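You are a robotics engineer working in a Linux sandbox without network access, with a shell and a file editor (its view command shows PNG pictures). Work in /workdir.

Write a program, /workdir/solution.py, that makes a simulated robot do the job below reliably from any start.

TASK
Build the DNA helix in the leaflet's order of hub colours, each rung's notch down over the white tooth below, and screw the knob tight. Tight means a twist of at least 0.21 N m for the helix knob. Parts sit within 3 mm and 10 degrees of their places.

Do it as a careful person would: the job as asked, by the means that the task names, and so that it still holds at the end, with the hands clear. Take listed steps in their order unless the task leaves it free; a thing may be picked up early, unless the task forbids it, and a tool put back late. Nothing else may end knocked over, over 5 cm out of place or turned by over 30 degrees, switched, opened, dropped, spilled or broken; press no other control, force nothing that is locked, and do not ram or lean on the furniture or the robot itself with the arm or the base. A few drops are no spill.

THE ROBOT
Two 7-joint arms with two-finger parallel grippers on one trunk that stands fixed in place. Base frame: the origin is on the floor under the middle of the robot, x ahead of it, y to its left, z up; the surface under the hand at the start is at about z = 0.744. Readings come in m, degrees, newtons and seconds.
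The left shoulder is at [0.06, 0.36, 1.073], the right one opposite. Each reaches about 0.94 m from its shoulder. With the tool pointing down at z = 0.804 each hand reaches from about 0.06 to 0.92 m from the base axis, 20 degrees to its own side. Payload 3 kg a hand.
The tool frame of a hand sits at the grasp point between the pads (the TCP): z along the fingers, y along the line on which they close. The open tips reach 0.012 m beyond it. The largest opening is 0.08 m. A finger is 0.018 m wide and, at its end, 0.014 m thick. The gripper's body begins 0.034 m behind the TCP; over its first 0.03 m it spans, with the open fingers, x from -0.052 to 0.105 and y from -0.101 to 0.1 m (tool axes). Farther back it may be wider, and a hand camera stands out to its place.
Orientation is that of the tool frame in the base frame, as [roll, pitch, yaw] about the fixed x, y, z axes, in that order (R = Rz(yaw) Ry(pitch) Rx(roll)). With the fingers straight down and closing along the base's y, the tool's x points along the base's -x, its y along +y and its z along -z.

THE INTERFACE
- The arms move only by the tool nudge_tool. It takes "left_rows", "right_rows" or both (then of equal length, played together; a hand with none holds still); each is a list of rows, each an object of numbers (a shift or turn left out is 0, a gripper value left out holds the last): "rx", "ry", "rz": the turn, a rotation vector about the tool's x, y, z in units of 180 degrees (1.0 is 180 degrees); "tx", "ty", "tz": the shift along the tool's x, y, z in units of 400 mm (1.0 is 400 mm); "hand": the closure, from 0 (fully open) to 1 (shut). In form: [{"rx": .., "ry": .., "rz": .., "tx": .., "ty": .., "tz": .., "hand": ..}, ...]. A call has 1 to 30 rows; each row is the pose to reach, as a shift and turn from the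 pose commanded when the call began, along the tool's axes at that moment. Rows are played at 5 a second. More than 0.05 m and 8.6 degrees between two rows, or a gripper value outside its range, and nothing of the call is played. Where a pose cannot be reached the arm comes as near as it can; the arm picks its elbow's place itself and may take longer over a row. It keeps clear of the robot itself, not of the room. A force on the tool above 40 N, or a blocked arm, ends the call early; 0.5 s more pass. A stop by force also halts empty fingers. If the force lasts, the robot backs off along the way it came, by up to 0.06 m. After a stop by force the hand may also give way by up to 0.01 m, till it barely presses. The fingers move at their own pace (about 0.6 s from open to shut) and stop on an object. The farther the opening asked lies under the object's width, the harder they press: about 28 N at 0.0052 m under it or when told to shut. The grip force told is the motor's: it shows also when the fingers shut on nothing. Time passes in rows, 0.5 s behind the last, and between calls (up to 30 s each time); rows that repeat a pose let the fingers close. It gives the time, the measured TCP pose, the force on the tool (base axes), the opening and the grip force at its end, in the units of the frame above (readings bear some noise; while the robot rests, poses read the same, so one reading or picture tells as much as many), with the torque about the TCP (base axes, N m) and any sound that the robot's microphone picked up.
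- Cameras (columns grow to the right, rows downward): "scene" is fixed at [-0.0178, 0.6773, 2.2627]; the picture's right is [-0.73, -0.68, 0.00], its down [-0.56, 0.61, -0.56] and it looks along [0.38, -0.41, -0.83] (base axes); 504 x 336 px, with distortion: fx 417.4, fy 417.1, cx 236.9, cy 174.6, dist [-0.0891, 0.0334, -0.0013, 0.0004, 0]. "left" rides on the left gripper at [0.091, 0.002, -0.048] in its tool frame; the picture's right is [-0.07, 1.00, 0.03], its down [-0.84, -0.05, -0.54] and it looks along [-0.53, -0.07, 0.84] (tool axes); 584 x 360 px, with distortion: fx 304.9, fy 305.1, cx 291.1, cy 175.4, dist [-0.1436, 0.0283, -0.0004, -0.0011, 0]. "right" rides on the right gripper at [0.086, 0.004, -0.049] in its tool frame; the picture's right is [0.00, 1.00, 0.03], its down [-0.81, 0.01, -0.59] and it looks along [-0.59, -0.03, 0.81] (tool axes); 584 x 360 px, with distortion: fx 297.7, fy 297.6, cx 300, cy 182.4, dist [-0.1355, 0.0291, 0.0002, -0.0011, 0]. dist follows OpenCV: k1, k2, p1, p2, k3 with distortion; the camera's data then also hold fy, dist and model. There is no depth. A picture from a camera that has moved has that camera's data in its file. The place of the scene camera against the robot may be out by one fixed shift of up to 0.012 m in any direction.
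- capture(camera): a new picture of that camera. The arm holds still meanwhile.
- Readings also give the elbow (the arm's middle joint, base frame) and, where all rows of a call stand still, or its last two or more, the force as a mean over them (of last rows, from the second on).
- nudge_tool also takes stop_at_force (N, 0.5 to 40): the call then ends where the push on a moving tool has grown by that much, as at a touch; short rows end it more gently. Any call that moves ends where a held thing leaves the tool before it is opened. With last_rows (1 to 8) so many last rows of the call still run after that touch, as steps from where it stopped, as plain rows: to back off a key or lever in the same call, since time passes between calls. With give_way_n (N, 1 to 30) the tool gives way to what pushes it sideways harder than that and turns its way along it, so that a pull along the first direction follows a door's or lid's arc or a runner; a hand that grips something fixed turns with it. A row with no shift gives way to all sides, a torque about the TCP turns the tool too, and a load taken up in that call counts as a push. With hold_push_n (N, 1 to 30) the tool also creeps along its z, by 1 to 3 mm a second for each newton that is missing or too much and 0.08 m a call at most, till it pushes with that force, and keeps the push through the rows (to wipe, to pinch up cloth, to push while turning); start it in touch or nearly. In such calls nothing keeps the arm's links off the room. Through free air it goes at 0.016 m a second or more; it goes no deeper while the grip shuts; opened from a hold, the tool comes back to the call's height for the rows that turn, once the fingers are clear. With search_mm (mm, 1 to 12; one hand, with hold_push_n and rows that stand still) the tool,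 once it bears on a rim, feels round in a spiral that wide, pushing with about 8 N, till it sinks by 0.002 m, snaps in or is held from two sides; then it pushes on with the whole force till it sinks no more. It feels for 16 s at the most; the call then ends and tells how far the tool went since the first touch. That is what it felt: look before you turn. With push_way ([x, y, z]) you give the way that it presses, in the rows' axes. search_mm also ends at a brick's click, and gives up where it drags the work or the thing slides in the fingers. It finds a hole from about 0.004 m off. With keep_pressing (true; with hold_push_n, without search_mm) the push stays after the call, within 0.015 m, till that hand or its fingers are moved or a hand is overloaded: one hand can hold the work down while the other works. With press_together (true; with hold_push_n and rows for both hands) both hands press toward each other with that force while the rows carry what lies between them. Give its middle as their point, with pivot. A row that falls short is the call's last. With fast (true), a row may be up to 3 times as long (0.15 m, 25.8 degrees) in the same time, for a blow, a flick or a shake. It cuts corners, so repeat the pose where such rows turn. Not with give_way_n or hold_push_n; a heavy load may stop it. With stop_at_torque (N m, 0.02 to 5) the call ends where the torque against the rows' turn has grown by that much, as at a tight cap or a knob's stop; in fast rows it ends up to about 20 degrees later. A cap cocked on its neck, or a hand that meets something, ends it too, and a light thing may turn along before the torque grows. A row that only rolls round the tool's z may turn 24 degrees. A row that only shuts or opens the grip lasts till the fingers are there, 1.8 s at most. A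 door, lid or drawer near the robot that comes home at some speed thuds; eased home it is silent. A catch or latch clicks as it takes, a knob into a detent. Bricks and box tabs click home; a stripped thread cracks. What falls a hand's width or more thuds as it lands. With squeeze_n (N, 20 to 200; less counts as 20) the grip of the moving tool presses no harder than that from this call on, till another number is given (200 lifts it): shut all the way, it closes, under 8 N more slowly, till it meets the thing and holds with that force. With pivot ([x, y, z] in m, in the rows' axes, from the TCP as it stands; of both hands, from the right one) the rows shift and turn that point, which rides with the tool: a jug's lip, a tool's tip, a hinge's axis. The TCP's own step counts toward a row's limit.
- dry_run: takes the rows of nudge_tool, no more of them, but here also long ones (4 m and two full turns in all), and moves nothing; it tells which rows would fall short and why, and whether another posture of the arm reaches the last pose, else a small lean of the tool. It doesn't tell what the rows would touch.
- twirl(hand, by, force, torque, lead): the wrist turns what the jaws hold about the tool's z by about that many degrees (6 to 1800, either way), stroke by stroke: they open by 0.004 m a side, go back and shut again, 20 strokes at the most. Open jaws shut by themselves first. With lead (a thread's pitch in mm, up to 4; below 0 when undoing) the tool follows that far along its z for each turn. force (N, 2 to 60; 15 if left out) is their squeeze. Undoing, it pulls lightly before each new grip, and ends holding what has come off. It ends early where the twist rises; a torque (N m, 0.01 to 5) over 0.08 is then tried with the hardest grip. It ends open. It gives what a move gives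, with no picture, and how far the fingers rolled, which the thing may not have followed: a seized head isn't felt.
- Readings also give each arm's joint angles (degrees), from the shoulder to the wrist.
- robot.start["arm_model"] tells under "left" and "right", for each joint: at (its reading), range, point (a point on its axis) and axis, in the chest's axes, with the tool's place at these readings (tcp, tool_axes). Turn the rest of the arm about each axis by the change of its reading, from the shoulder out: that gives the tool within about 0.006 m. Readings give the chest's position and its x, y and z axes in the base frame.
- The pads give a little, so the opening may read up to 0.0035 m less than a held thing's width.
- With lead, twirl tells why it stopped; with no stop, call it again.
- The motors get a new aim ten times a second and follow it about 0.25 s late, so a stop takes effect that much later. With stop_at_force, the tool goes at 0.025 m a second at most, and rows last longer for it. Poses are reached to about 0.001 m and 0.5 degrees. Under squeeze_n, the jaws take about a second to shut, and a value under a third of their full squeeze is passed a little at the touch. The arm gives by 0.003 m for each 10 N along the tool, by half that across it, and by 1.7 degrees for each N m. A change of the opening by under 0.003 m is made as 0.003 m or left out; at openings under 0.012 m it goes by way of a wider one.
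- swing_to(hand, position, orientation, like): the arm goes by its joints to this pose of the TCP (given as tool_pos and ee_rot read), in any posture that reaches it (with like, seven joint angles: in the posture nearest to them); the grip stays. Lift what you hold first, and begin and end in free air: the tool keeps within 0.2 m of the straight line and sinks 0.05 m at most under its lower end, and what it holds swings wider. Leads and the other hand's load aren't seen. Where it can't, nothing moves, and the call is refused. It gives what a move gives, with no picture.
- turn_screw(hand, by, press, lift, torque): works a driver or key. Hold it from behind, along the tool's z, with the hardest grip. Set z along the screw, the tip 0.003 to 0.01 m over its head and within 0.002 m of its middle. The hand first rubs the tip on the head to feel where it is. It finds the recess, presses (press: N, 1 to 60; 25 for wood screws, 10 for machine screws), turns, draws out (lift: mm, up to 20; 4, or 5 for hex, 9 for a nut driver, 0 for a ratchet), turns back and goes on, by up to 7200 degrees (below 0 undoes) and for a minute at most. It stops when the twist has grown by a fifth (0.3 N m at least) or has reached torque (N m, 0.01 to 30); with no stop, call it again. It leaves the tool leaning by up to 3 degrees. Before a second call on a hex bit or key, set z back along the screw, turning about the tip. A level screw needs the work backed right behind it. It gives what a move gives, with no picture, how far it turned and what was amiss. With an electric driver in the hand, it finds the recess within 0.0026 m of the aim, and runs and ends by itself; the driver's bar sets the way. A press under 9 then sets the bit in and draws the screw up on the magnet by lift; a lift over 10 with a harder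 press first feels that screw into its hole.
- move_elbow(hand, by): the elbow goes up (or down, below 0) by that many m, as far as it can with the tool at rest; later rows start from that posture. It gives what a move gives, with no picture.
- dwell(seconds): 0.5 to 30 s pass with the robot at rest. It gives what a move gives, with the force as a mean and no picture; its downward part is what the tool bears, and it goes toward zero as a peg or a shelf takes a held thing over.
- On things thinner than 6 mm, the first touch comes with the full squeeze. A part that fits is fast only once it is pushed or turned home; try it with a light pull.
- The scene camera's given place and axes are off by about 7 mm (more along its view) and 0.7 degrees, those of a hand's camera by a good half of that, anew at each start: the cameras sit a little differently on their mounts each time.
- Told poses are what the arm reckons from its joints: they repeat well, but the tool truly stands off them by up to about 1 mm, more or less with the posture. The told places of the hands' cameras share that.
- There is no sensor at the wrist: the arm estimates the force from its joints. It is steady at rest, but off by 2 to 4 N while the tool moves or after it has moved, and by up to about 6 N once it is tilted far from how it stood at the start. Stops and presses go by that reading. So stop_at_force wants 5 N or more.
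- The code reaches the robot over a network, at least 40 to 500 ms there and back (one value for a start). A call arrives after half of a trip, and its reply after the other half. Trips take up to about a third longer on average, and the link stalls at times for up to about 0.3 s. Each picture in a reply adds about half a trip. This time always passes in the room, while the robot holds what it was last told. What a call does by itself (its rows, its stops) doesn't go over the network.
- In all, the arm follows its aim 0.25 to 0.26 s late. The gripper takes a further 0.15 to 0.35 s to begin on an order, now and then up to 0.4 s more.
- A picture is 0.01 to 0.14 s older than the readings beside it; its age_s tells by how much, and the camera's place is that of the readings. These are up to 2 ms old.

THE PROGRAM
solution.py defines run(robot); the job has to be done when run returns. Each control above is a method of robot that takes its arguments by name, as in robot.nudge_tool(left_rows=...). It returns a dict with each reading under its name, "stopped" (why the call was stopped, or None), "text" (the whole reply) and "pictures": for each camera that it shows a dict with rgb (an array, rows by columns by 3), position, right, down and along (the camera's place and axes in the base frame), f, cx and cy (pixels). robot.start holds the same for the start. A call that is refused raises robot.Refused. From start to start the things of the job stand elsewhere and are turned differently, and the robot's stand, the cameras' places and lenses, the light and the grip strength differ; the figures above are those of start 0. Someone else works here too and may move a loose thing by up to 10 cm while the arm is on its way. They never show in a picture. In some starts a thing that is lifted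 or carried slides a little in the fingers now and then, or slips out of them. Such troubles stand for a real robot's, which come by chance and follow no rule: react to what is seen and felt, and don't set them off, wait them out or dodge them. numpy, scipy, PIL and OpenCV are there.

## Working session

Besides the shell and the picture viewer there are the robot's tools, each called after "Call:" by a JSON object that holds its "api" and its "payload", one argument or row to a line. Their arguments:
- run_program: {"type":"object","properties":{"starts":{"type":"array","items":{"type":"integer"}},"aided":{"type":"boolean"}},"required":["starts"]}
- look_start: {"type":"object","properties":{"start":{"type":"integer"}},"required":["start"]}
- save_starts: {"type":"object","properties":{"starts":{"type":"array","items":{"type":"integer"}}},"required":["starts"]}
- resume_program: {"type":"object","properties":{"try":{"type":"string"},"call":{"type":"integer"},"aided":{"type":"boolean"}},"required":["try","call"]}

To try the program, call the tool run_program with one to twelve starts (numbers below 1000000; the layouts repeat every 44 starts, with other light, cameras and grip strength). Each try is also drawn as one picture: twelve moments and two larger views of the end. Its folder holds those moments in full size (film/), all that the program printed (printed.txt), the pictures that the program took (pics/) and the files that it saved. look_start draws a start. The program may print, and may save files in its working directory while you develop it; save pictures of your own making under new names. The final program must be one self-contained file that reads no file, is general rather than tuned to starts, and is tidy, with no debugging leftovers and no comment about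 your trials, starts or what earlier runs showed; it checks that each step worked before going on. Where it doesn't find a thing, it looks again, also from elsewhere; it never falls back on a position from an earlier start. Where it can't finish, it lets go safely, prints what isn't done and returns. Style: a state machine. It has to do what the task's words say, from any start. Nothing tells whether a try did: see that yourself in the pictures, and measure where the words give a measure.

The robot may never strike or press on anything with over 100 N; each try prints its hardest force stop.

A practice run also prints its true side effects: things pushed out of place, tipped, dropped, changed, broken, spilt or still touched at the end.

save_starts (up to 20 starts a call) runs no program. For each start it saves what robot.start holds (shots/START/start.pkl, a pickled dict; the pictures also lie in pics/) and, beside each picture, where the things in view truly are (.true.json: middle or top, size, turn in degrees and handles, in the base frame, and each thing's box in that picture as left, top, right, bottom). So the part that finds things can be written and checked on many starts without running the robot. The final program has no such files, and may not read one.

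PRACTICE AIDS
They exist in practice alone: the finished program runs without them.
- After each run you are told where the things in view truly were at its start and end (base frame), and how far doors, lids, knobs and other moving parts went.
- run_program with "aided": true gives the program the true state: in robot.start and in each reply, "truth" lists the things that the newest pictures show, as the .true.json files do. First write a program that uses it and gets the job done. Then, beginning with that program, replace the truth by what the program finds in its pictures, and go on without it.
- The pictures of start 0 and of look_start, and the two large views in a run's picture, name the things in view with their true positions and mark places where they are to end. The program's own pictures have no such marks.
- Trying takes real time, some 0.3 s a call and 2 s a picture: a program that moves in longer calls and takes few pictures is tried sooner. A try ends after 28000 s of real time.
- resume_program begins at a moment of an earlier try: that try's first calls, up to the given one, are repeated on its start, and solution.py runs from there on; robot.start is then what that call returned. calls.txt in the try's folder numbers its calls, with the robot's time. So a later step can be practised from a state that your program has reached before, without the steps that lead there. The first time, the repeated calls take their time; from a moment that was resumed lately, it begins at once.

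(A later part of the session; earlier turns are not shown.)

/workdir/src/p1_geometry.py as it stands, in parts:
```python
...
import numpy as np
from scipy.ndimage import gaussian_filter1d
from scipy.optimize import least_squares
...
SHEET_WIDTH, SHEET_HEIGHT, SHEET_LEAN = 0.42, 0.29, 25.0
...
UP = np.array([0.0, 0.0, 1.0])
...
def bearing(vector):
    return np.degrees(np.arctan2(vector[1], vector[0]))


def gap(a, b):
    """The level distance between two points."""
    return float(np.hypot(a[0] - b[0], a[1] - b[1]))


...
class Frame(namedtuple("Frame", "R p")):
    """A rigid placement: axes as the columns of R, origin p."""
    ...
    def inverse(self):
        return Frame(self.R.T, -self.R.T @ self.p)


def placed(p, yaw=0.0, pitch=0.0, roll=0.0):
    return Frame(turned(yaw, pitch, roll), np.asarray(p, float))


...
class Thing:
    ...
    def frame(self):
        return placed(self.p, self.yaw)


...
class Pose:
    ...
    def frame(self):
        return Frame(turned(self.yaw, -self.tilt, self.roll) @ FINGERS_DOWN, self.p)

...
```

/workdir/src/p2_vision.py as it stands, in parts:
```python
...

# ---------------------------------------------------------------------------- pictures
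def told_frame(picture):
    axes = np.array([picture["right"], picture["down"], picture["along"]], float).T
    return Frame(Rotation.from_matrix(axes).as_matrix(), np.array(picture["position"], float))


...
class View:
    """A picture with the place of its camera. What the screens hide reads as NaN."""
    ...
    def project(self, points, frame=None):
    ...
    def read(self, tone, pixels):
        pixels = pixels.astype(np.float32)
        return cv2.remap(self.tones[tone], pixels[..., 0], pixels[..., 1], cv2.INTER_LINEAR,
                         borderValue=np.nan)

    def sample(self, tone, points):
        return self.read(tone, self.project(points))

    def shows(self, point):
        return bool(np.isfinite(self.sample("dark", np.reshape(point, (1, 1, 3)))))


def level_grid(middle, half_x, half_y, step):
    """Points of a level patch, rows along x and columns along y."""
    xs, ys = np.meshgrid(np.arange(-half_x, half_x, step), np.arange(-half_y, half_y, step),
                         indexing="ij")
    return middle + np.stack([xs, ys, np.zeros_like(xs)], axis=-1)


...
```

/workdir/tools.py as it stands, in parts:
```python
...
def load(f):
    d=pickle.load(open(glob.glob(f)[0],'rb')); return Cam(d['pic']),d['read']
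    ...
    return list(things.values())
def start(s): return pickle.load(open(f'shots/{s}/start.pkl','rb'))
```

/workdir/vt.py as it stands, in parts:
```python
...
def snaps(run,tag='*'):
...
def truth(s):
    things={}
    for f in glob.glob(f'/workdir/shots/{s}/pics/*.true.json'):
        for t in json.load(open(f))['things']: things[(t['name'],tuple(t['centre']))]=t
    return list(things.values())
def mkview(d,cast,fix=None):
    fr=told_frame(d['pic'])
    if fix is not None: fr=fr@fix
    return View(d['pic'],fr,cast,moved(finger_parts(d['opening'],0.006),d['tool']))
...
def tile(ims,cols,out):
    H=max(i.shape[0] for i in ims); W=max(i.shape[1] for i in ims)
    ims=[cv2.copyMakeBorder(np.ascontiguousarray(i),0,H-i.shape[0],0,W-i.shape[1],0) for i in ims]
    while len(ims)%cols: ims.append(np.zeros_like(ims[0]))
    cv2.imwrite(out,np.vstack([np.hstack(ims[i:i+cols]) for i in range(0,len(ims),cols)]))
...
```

View /workdir/tmp/m1.png

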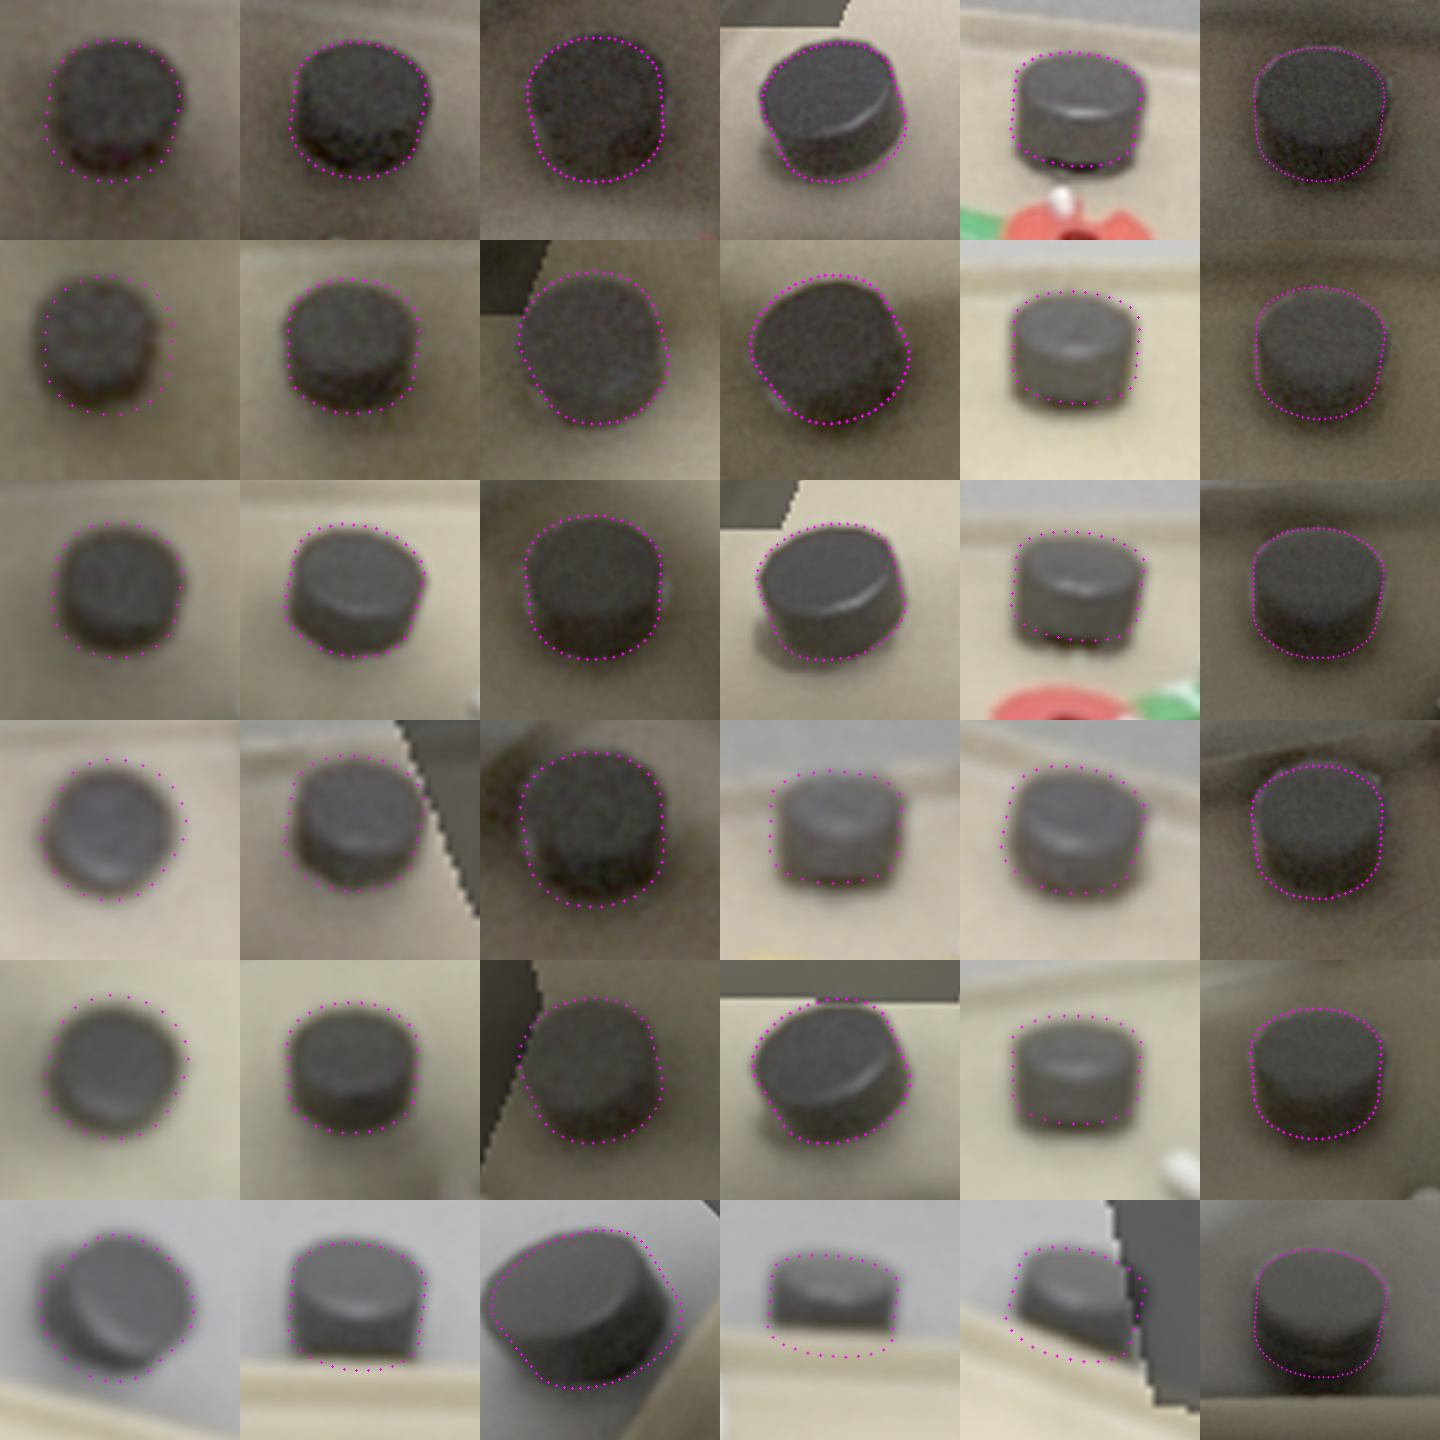

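```bash
cd /workdir && cat >> src/p2_vision.py <<'EOF'


# ---------------------------------------------------------------------------- the leaflet
def find_header(view, stand):
    """The frame of the leaflet's top line: a long dark ridge, level, somewhere behind the
    stand. Its x points away from the reader. None if no such line shows."""
    step = 0.002
    middle = stand + (0.32, 0.0, HEADER_HEIGHT)
    grid = level_grid(middle, 0.3, 0.5, step)
    above, on, below = (cv2.blur(view.sample("dark", grid + UP * rise), (3, 1))
                        for rise in (0.007, 0.0, -0.007))
    ridge = np.clip(np.nan_to_num(on - np.maximum(above, below)), -0.1, 0.5)
    centre = (ridge.shape[1] / 2, ridge.shape[0] / 2)
    best = (0.12, None)
    for yaw in np.arange(-35.0, 35.0, 0.5):
        level = cv2.warpAffine(ridge, cv2.getRotationMatrix2D(centre, -yaw, 1.0), ridge.shape[::-1])
        score = cv2.blur(level, (int(0.8 * SHEET_WIDTH / step), 3))
        index = np.unravel_index(np.argmax(score), score.shape)
        if score[index] > best[0]:
            best = (score[index], placed(middle, yaw) @ placed(grid[index] - middle))
    return best[1]
EOF
sed -i 's/^SHEET_WIDTH, SHEET_HEIGHT, SHEET_LEAN = .*/SHEET_WIDTH, SHEET_HEIGHT, SHEET_LEAN, HEADER_HEIGHT = 0.42, 0.29, 25.0, 0.25/' src/p1_geometry.py
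cat > tmp/t11.py <<'EOF'
exec(open('/workdir/vt.py').read())
C=pickle.load(open('tmp/cal.pkl','rb'))
ims=[]
for s in (1,2,4,5,9,24):
    S=snaps(f'010_start{s}'); T={t['name']:t for t in truth(s)}; st=T['helix stand']; lf=T['helix leaflet']
    for d in S:
        h=d['hand']
        if d['name'][4:] not in ('leaflet','ahead'): continue
        v=mkview(d,C[s,h][2],Frame(*C[s,h][0])); foot=np.array([*st['centre'][:2],C[s,h][1]-.004])
        t0=time.time(); f=find_header(v,foot)
        if f is None: print(s,d['name'],None); continue
        L=placed([*lf['centre'][:2],foot[2]],lf['yaw']+90)
        print(s,d['name'],L.inverse()(f.p),round(bearing(f.R[:,0])-lf['yaw']-90,1),round(v.frame.p[2]-foot[2],3),round(gap(v.frame.p,f.p),2),v.focal.round(),round(time.time()-t0,1))
        ys,zs=np.meshgrid(np.arange(0.22,-0.22,-0.00025),np.arange(0.008,-0.008,-0.00025))
        px=v.project(f(np.stack([0*ys,ys,zs],-1))).astype(np.float32)
        ims.append(cv2.remap(np.clip(255*(v.rgb/255)**.7,0,255).astype(np.uint8),px[...,0],px[...,1],2)[...,::-1])
tile(ims,1,'tmp/m1.png')
EOF
python tmp/t11.py
```

```text
1 001_ahead [ 0.0509 -0.0207  0.25  ] 0.0 0.374 0.52 [266. 265.] 0.1
1 002_leaflet [ 0.0506 -0.0123  0.25  ] -0.5 0.406 0.33 [266. 265.] 0.1
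1 011_ahead [0.087  0.3098 0.25  ] -10.0 0.373 0.75 [331. 330.] 0.1Traceback (most recent call last):
  File "/workdir/tmp/t11.py", line 5, in <module>
    S=snaps(f'010_start{s}'); T={t['name']:t for t in truth(s)}; st=T['helix stand']; lf=T['helix leaflet']
                                                                                         ~^^^^^^^^^^^^^^^^^
KeyError: 'helix leaflet'
```

View /workdir/tmp/m1.png

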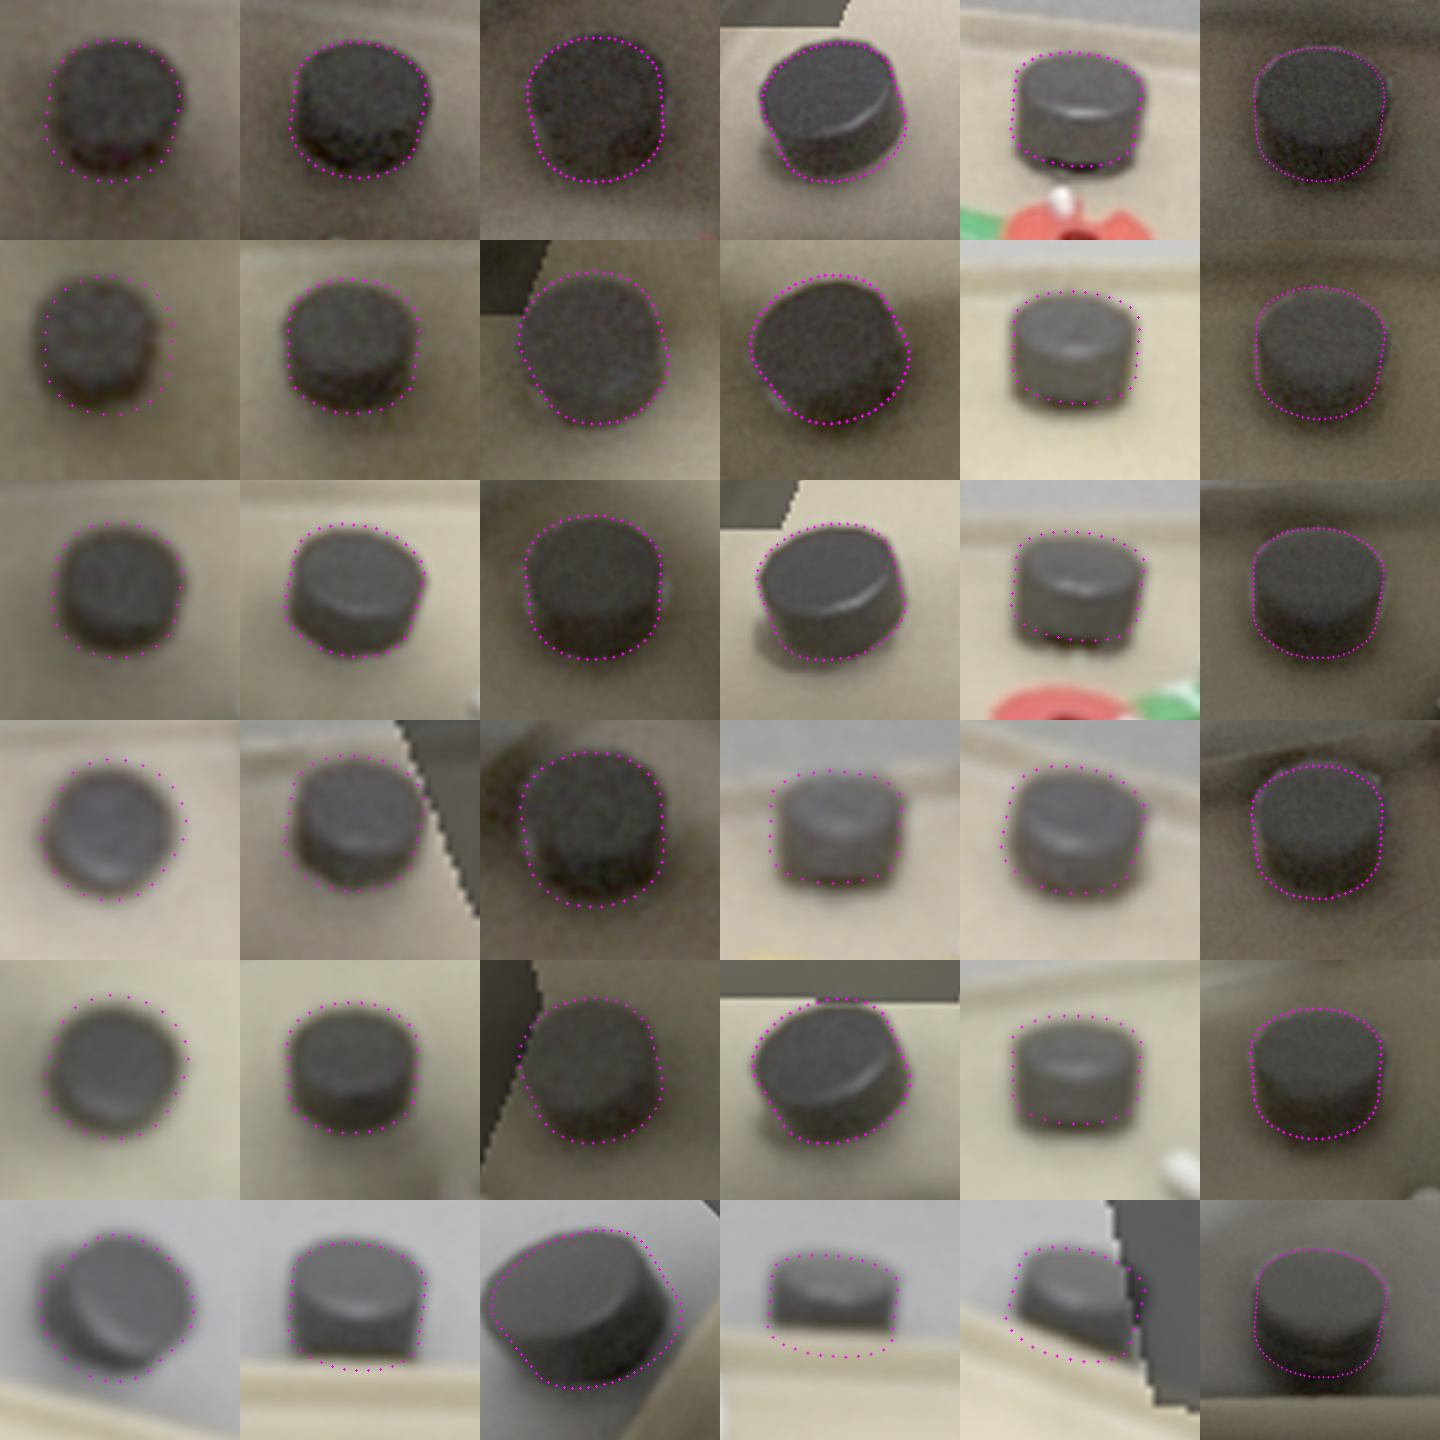

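```bash
cd /workdir && python - <<'EOF'
s=open('tmp/t11.py').read()
s=s.replace("T={t['name']:t for t in truth(s)};","T={t['name']:t for d in S for t in d['read']['truth']};")
s=s.replace("if d['name'][4:] not in ('leaflet','ahead'): continue","if d['name'][4:] not in ('leaflet','ahead') or (d['name'][4:]=='ahead' and s>2): continue")
open('tmp/t11.py','w').write(s)
EOF
python tmp/t11.py
```

```text
1 001_ahead [ 0.0509 -0.0207  0.25  ] 0.0 0.374 0.52 [266. 265.] 0.1
1 002_leaflet [ 0.0506 -0.0123  0.25  ] -0.5 0.406 0.33 [266. 265.] 0.1
1 011_ahead [0.087  0.3098 0.25  ] -10.0 0.373 0.75 [331. 330.] 0.1
2 001_ahead [ 0.0628 -0.0248  0.25  ] 0.0 0.378 0.57 [275. 275.] 0.1
2 002_leaflet [ 0.0535 -0.012   0.25  ] 0.5 0.397 0.45 [275. 275.] 0.1
2 014_ahead [-0.3043 -0.377   0.25  ] 3.0 0.372 0.33 [274. 273.] 0.1
4 002_leaflet [0.0561 0.0378 0.25  ] -1.0 0.375 0.48 [275. 275.] 0.1
5 014_leaflet [ 0.054  -0.0134  0.25  ] -2.0 0.412 0.42 [233. 232.] 0.1
9 011_leaflet [ 0.0516 -0.0136  0.25  ] 0.5 0.39 0.33 [233. 233.] 0.1
24 011_leaflet [ 0.0548 -0.0139  0.25  ] -0.5 0.386 0.4 [317. 316.] 0.1
```

View /workdir/tmp/m1.png

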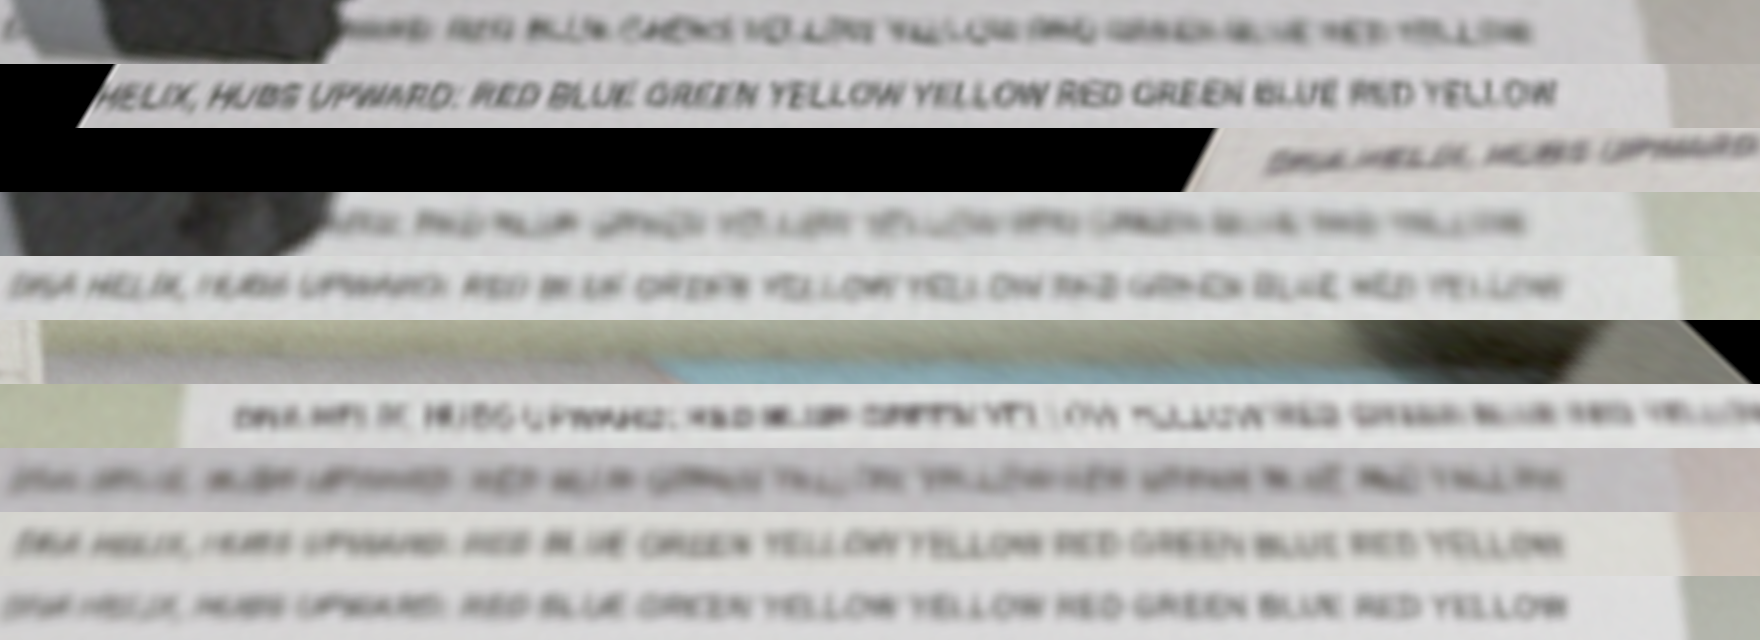

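```bash
cd /workdir && cat >> src/p2_vision.py <<'EOF'


# Bold capitals in hundredths of an em: the advance, then strokes as x, y, x, y, ...
GLYPHS = {
    "B": (72, (14, 6, 14, 66, 50, 66, 58, 53, 48, 38, 14, 38, 50, 37, 60, 21, 50, 6, 14, 6)),
    "D": (72, (14, 6, 14, 66, 45, 66, 58, 53, 60, 36, 58, 19, 45, 6, 14, 6)),
    "E": (67, (56, 66, 14, 66, 14, 6, 57, 6), (14, 37, 53, 37)),
    "G": (78, (63, 54, 52, 66, 28, 66, 13, 50, 13, 22, 28, 6, 50, 6, 65, 14, 65, 32, 46, 32)),
    "L": (61, (14, 66, 14, 6, 53, 6)),
    "N": (72, (14, 6, 14, 66, 58, 6, 58, 66)),
    "O": (78, (28, 6, 12, 22, 12, 50, 28, 66, 50, 66, 66, 50, 66, 22, 50, 6, 28, 6)),
    "R": (72, (14, 6, 14, 66, 50, 66, 59, 52, 48, 37, 14, 37), (42, 35, 61, 6)),
    "U": (72, (14, 66, 14, 20, 26, 6, 46, 6, 58, 20, 58, 66)),
    "W": (94, (9, 66, 25, 6, 47, 66, 69, 6, 85, 66)),
    "Y": (67, (11, 66, 33, 32, 56, 66), (33, 32, 33, 6)),
}
SPACE = 28


@lru_cache
def word_picture(word):
    """The word between two spaces at 16 pixels an em, blurred, and its advance in pixels."""
    advance = SPACE + sum(GLYPHS[letter][0] for letter in word)
    ink = np.zeros((100, advance + SPACE), np.uint8)
    pen = SPACE
    for letter in word:
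        width, *strokes = GLYPHS[letter]
        lines = [np.reshape(stroke, (-1, 2)) + (pen, 14) for stroke in strokes]
        cv2.polylines(ink, [line.astype(np.int32) for line in lines], False, 255, 13)
        pen += width
    small = cv2.resize(ink[::-1].astype(np.float32), None, fx=0.16, fy=0.16,
                       interpolation=cv2.INTER_AREA)
    small = cv2.GaussianBlur(small, (0, 0), 1.8)
    return small - small.mean(axis=1, keepdims=True), round(advance * 0.16)


def best_wording(strip, counts):
    """The order of these colour words that fits the end of the strip best: (score, order,
    the column where the last word ends)."""
    level = gaussian_filter1d(strip, 40.0, axis=1)
    matches = {}
    for colour in counts:
        picture, advance = word_picture(colour.upper())
        match = cv2.matchTemplate(strip - level, picture, cv2.TM_CCOEFF_NORMED).max(axis=0)
        matches[colour] = np.pad(match * advance, (0, picture.shape[1] - 1))

    @lru_cache(maxsize=None)
    def tail(left):
        """For each column, the score of the words left if they begin there, and the first."""
        if not left:
            ink = cv2.blur(strip[6:-6].mean(axis=0)[None] - strip.min(axis=0), (25, 1))[0]
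            return -150.0 * np.roll(ink, -17) / np.percentile(ink, 75), None
        options = []
        for colour in sorted(set(left)):
            index = left.index(colour)
            rest = tail(left[:index] + left[index + 1:])[0]
            advance = word_picture(colour.upper())[1]
            rest = np.pad(maximum_filter1d(rest, 3)[advance:], (0, advance), constant_values=-1e4)
            options.append(matches[colour] + rest)
        return np.max(options, axis=0), np.array(sorted(set(left)))[np.argmax(options, axis=0)]

    left = sorted(counts.elements())
    score = tail(tuple(left))[0]
    column, order = int(np.argmax(score)), []
    while left:
        order.append(str(tail(tuple(left))[1][column]))
        left.remove(order[-1])
        column += word_picture(order[-1].upper())[1] - 1
        column += int(np.argmax(tail(tuple(left))[0][column:column + 3]))
    return score.max(), tuple(order), column


def read_header(view, header, counts):
    """The colours that the top line lists, how well they match (0 to 1), and the frame of the
    sheet: at the middle of its top line."""
    readings = []
    for scale in np.arange(0.955, 1.05, 0.015):
        step = scale * LETTER_SIZE / 16
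        along, down = np.meshgrid(np.arange(0.3, -0.3, -step), np.arange(-9.5, 10) * step)
        points = np.stack([np.zeros_like(along), along, -down], axis=-1)
        dark = view.sample("dark", (header @ placed(np.zeros(3), 0.0, SHEET_LEAN))(points))
        strip = np.nan_to_num(dark - np.nanmin(dark, axis=0, initial=0.0), nan=0.0)
        score, order, column = best_wording(strip.astype(np.float32), counts)
        readings.append((score, order, along[0, column]))
    score, order, end = max(readings)
    length = sum(word_picture(colour.upper())[1] for colour in order)
    return order, score / length, header @ placed((0.0, end + HEADER_END, 0.0))
EOF
python - <<'EOF'
s=open('/workdir/src/p1_geometry.py').read()
s=s.replace("SHEET_WIDTH, SHEET_HEIGHT, SHEET_LEAN, HEADER_HEIGHT = 0.42, 0.29, 25.0, 0.25","SHEET_WIDTH, SHEET_HEIGHT, SHEET_LEAN = 0.42, 0.265, 25.0\nHEADER_HEIGHT, HEADER_END, LETTER_SIZE = 0.25, 0.183, 0.00804")
s=s.replace("import gaussian_filter1d","import gaussian_filter1d, maximum_filter1d")
open('/workdir/src/p1_geometry.py','w').write(s)
EOF
cat > tmp/t11.py <<'EOF'
exec(open('/workdir/vt.py').read())
C=pickle.load(open('tmp/cal.pkl','rb'))
cnt=Counter(red=3,yellow=3,green=2,blue=2)
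for s in (1,2,4,5,9,24):
    S=snaps(f'010_start{s}'); T={t['name']:t for d in S for t in d['read']['truth']}; st=T['helix stand']; lf=T['helix leaflet']
    for d in S:
        h=d['hand']
        if d['name'][4:] not in ('leaflet','ahead'): continue
        v=mkview(d,C[s,h][2],Frame(*C[s,h][0])); foot=np.array([*st['centre'][:2],C[s,h][1]-.004])
        t0=time.time(); f=find_header(v,foot)
        if f is None: print(s,d['name'],None); continue
        L=placed([*lf['centre'][:2],foot[2]],lf['yaw']+90); o=[]
        for SHEET_LEAN in (15,25,35):
            order,q,g=read_header(v,f,cnt); o.append(''.join(c[0] for c in order)+f' {q:.2f}')
        print(s,d['name'],L.inverse()(g.p),round(gap(v.frame.p,f.p),2),o,round(time.time()-t0,1))
EOF
python tmp/t11.py 2>&1 | grep -v -i warn
```

```text
  return -150.0 * np.roll(ink, -17) / np.percentile(ink, 75), None
  return -150.0 * np.roll(ink, -17) / np.percentile(ink, 75), None
1 001_ahead [ 0.0509 -0.0013  0.25  ] 0.52 ['rbgyyrgbry 0.68', 'rbgyyrgbry 0.68', 'rbgyyrgbry 0.67'] 0.4
1 002_leaflet [0.0507 0.0015 0.25  ] 0.33 ['rbgyyrgbry 0.88', 'rbgyyrgbry 0.88', 'rbgyyrgbry 0.88'] 0.4
1 011_ahead [0.1258 0.5297 0.25  ] 0.75 ['bbggrrryyy nan', 'bbggrrryyy nan', 'bbggrrryyy nan'] 0.4
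2 001_ahead [ 0.0628 -0.0046  0.25  ] 0.57 ['rbgyyrgbry 0.62', 'rbgyyrgbry 0.62', 'rbgyyrgbry 0.62'] 0.4
2 002_leaflet [ 0.0534 -0.0002  0.25  ] 0.45 ['rbgyyrgbry 0.78', 'rbgyyrgbry 0.78', 'rbgyyrgbry 0.78'] 0.4
2 014_ahead [-0.3043 -0.3776  0.25  ] 0.33 ['rrbyyrbygg 0.33', 'ygrryrbygb 0.35', 'rygrbybyrg 0.37'] 0.4
4 001_ahead [0.0627 0.0999 0.25  ] 0.67 ['yrryrbgybg 0.50', 'yrryrbgybg 0.50', 'yrryrbgybg 0.50'] 0.4
4 002_leaflet [0.0566 0.0634 0.25  ] 0.48 ['gyrbgyyrbr 0.58', 'gyrbgyyrbr 0.58', 'gyrbgyyrbr 0.58'] 0.4
4 014_ahead [ 0.0602 -0.0056  0.25  ] 0.65 ['rbgyyrgbry 0.71', 'rbgyyrgbry 0.70', 'rbgyyrgbry 0.70'] 0.4
5 001_ahead [0.0629 0.1049 0.25  ] 0.56 ['rbgyrbgyyr 0.62', 'rbgyrbgyyr 0.62', 'rbgyrbgyyr 0.62'] 0.4
5 013_ahead [ 0.0648 -0.004   0.25  ] 0.56 ['rbgyyrgbry 0.60', 'rbgyyrgbry 0.60', 'rbgyyrgbry 0.60'] 0.4
5 014_leaflet [ 0.0543 -0.0026  0.25  ] 0.42 ['rbgyyrgbry 0.71', 'rbgyyrgbry 0.71', 'rbgyyrgbry 0.71'] 0.5
9 001_ahead [0.0551 0.0599 0.25  ] 0.55 ['ybrbgyyrgr 0.63', 'ybrbgyyrgr 0.63', 'ybrbgyyrgr 0.63'] 0.5
9 010_ahead [ 0.0565 -0.      0.25  ] 0.56 ['gbryyrgbry 0.56', 'gbryyrgbry 0.57', 'gbryyrgbry 0.56'] 0.5
9 011_leaflet [ 0.0515 -0.0018  0.25  ] 0.33 ['rbgyyrgbry 0.78', 'rbgyyrgbry 0.78', 'rbgyyrgbry 0.78'] 0.5
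24 001_ahead [0.0635 0.0765 0.25  ] 0.59 ['byrrbgyyrg 0.67', 'byrrbgyyrg 0.67', 'byrrbgyyrg 0.67'] 0.5
24 010_ahead [ 0.065  -0.0189  0.25  ] 0.58 ['bgyyrgbryr 0.68', 'bgyyrgbryr 0.67', 'bgyyrgbryr 0.67'] 0.4
24 011_leaflet [ 0.0549 -0.0033  0.25  ] 0.4 ['rbgyyrgbry 0.83', 'rbgyyrgbry 0.84', 'rbgyyrgbry 0.83'] 0.5
```

```bash
cd /workdir && python - <<'EOF'
exec(open('/workdir/vt.py').read())
L=[]
for s in range(44):
    T=truth(s); st=[t for t in T if t['name']=='helix stand'][0]; L.append((st['centre'][0],st['centre'][1],s))
print(sorted(L)[:5],sorted(L,key=lambda a:-a[1])[:5],sorted(L,key=lambda a:a[1])[:4])
a=[sorted(L)[0][2],sorted(L)[1][2],sorted(L,key=lambda a:-a[1])[0][2],sorted(L,key=lambda a:-a[1])[1][2]]
ims=[]
for s in a:
    d=pickle.load(open(f'shots/{s}/start.pkl','rb')); p=d['pictures']['scene']; v=View(p,told_frame(p),np.ones(3))
    im=cv2.resize(p['rgb'][...,::-1],None,fx=1.7,fy=1.7,interpolation=2).copy()
    for z,c in ((0.745,(0,0,255)),(1.3,(255,0,255))):
        for x in (0.4,0.6,0.8,1.0):
            for y in (-.6,-.3,0,.3,.6):
                u=v.project(np.array([x,y,z]))*1.7; cv2.circle(im,(int(u[0]),int(u[1])),2,c,-1)
    cv2.putText(im,str(s),(5,20),0,.7,(0,0,255),2); ims.append(im)
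tile(ims,2,'tmp/m1.png')
EOF
```

```text
[(0.563, 0.004, 37), (0.565, -0.114, 40), (0.577, -0.096, 11), (0.59, -0.068, 34), (0.599, -0.137, 10)] [(0.69, 0.085, 19), (0.649, 0.073, 15), (0.734, 0.061, 23), (0.746, 0.053, 3), (0.712, 0.026, 28)] [(0.689, -0.273, 24), (0.735, -0.248, 27), (0.735, -0.246, 16), (0.745, -0.167, 43)]
```

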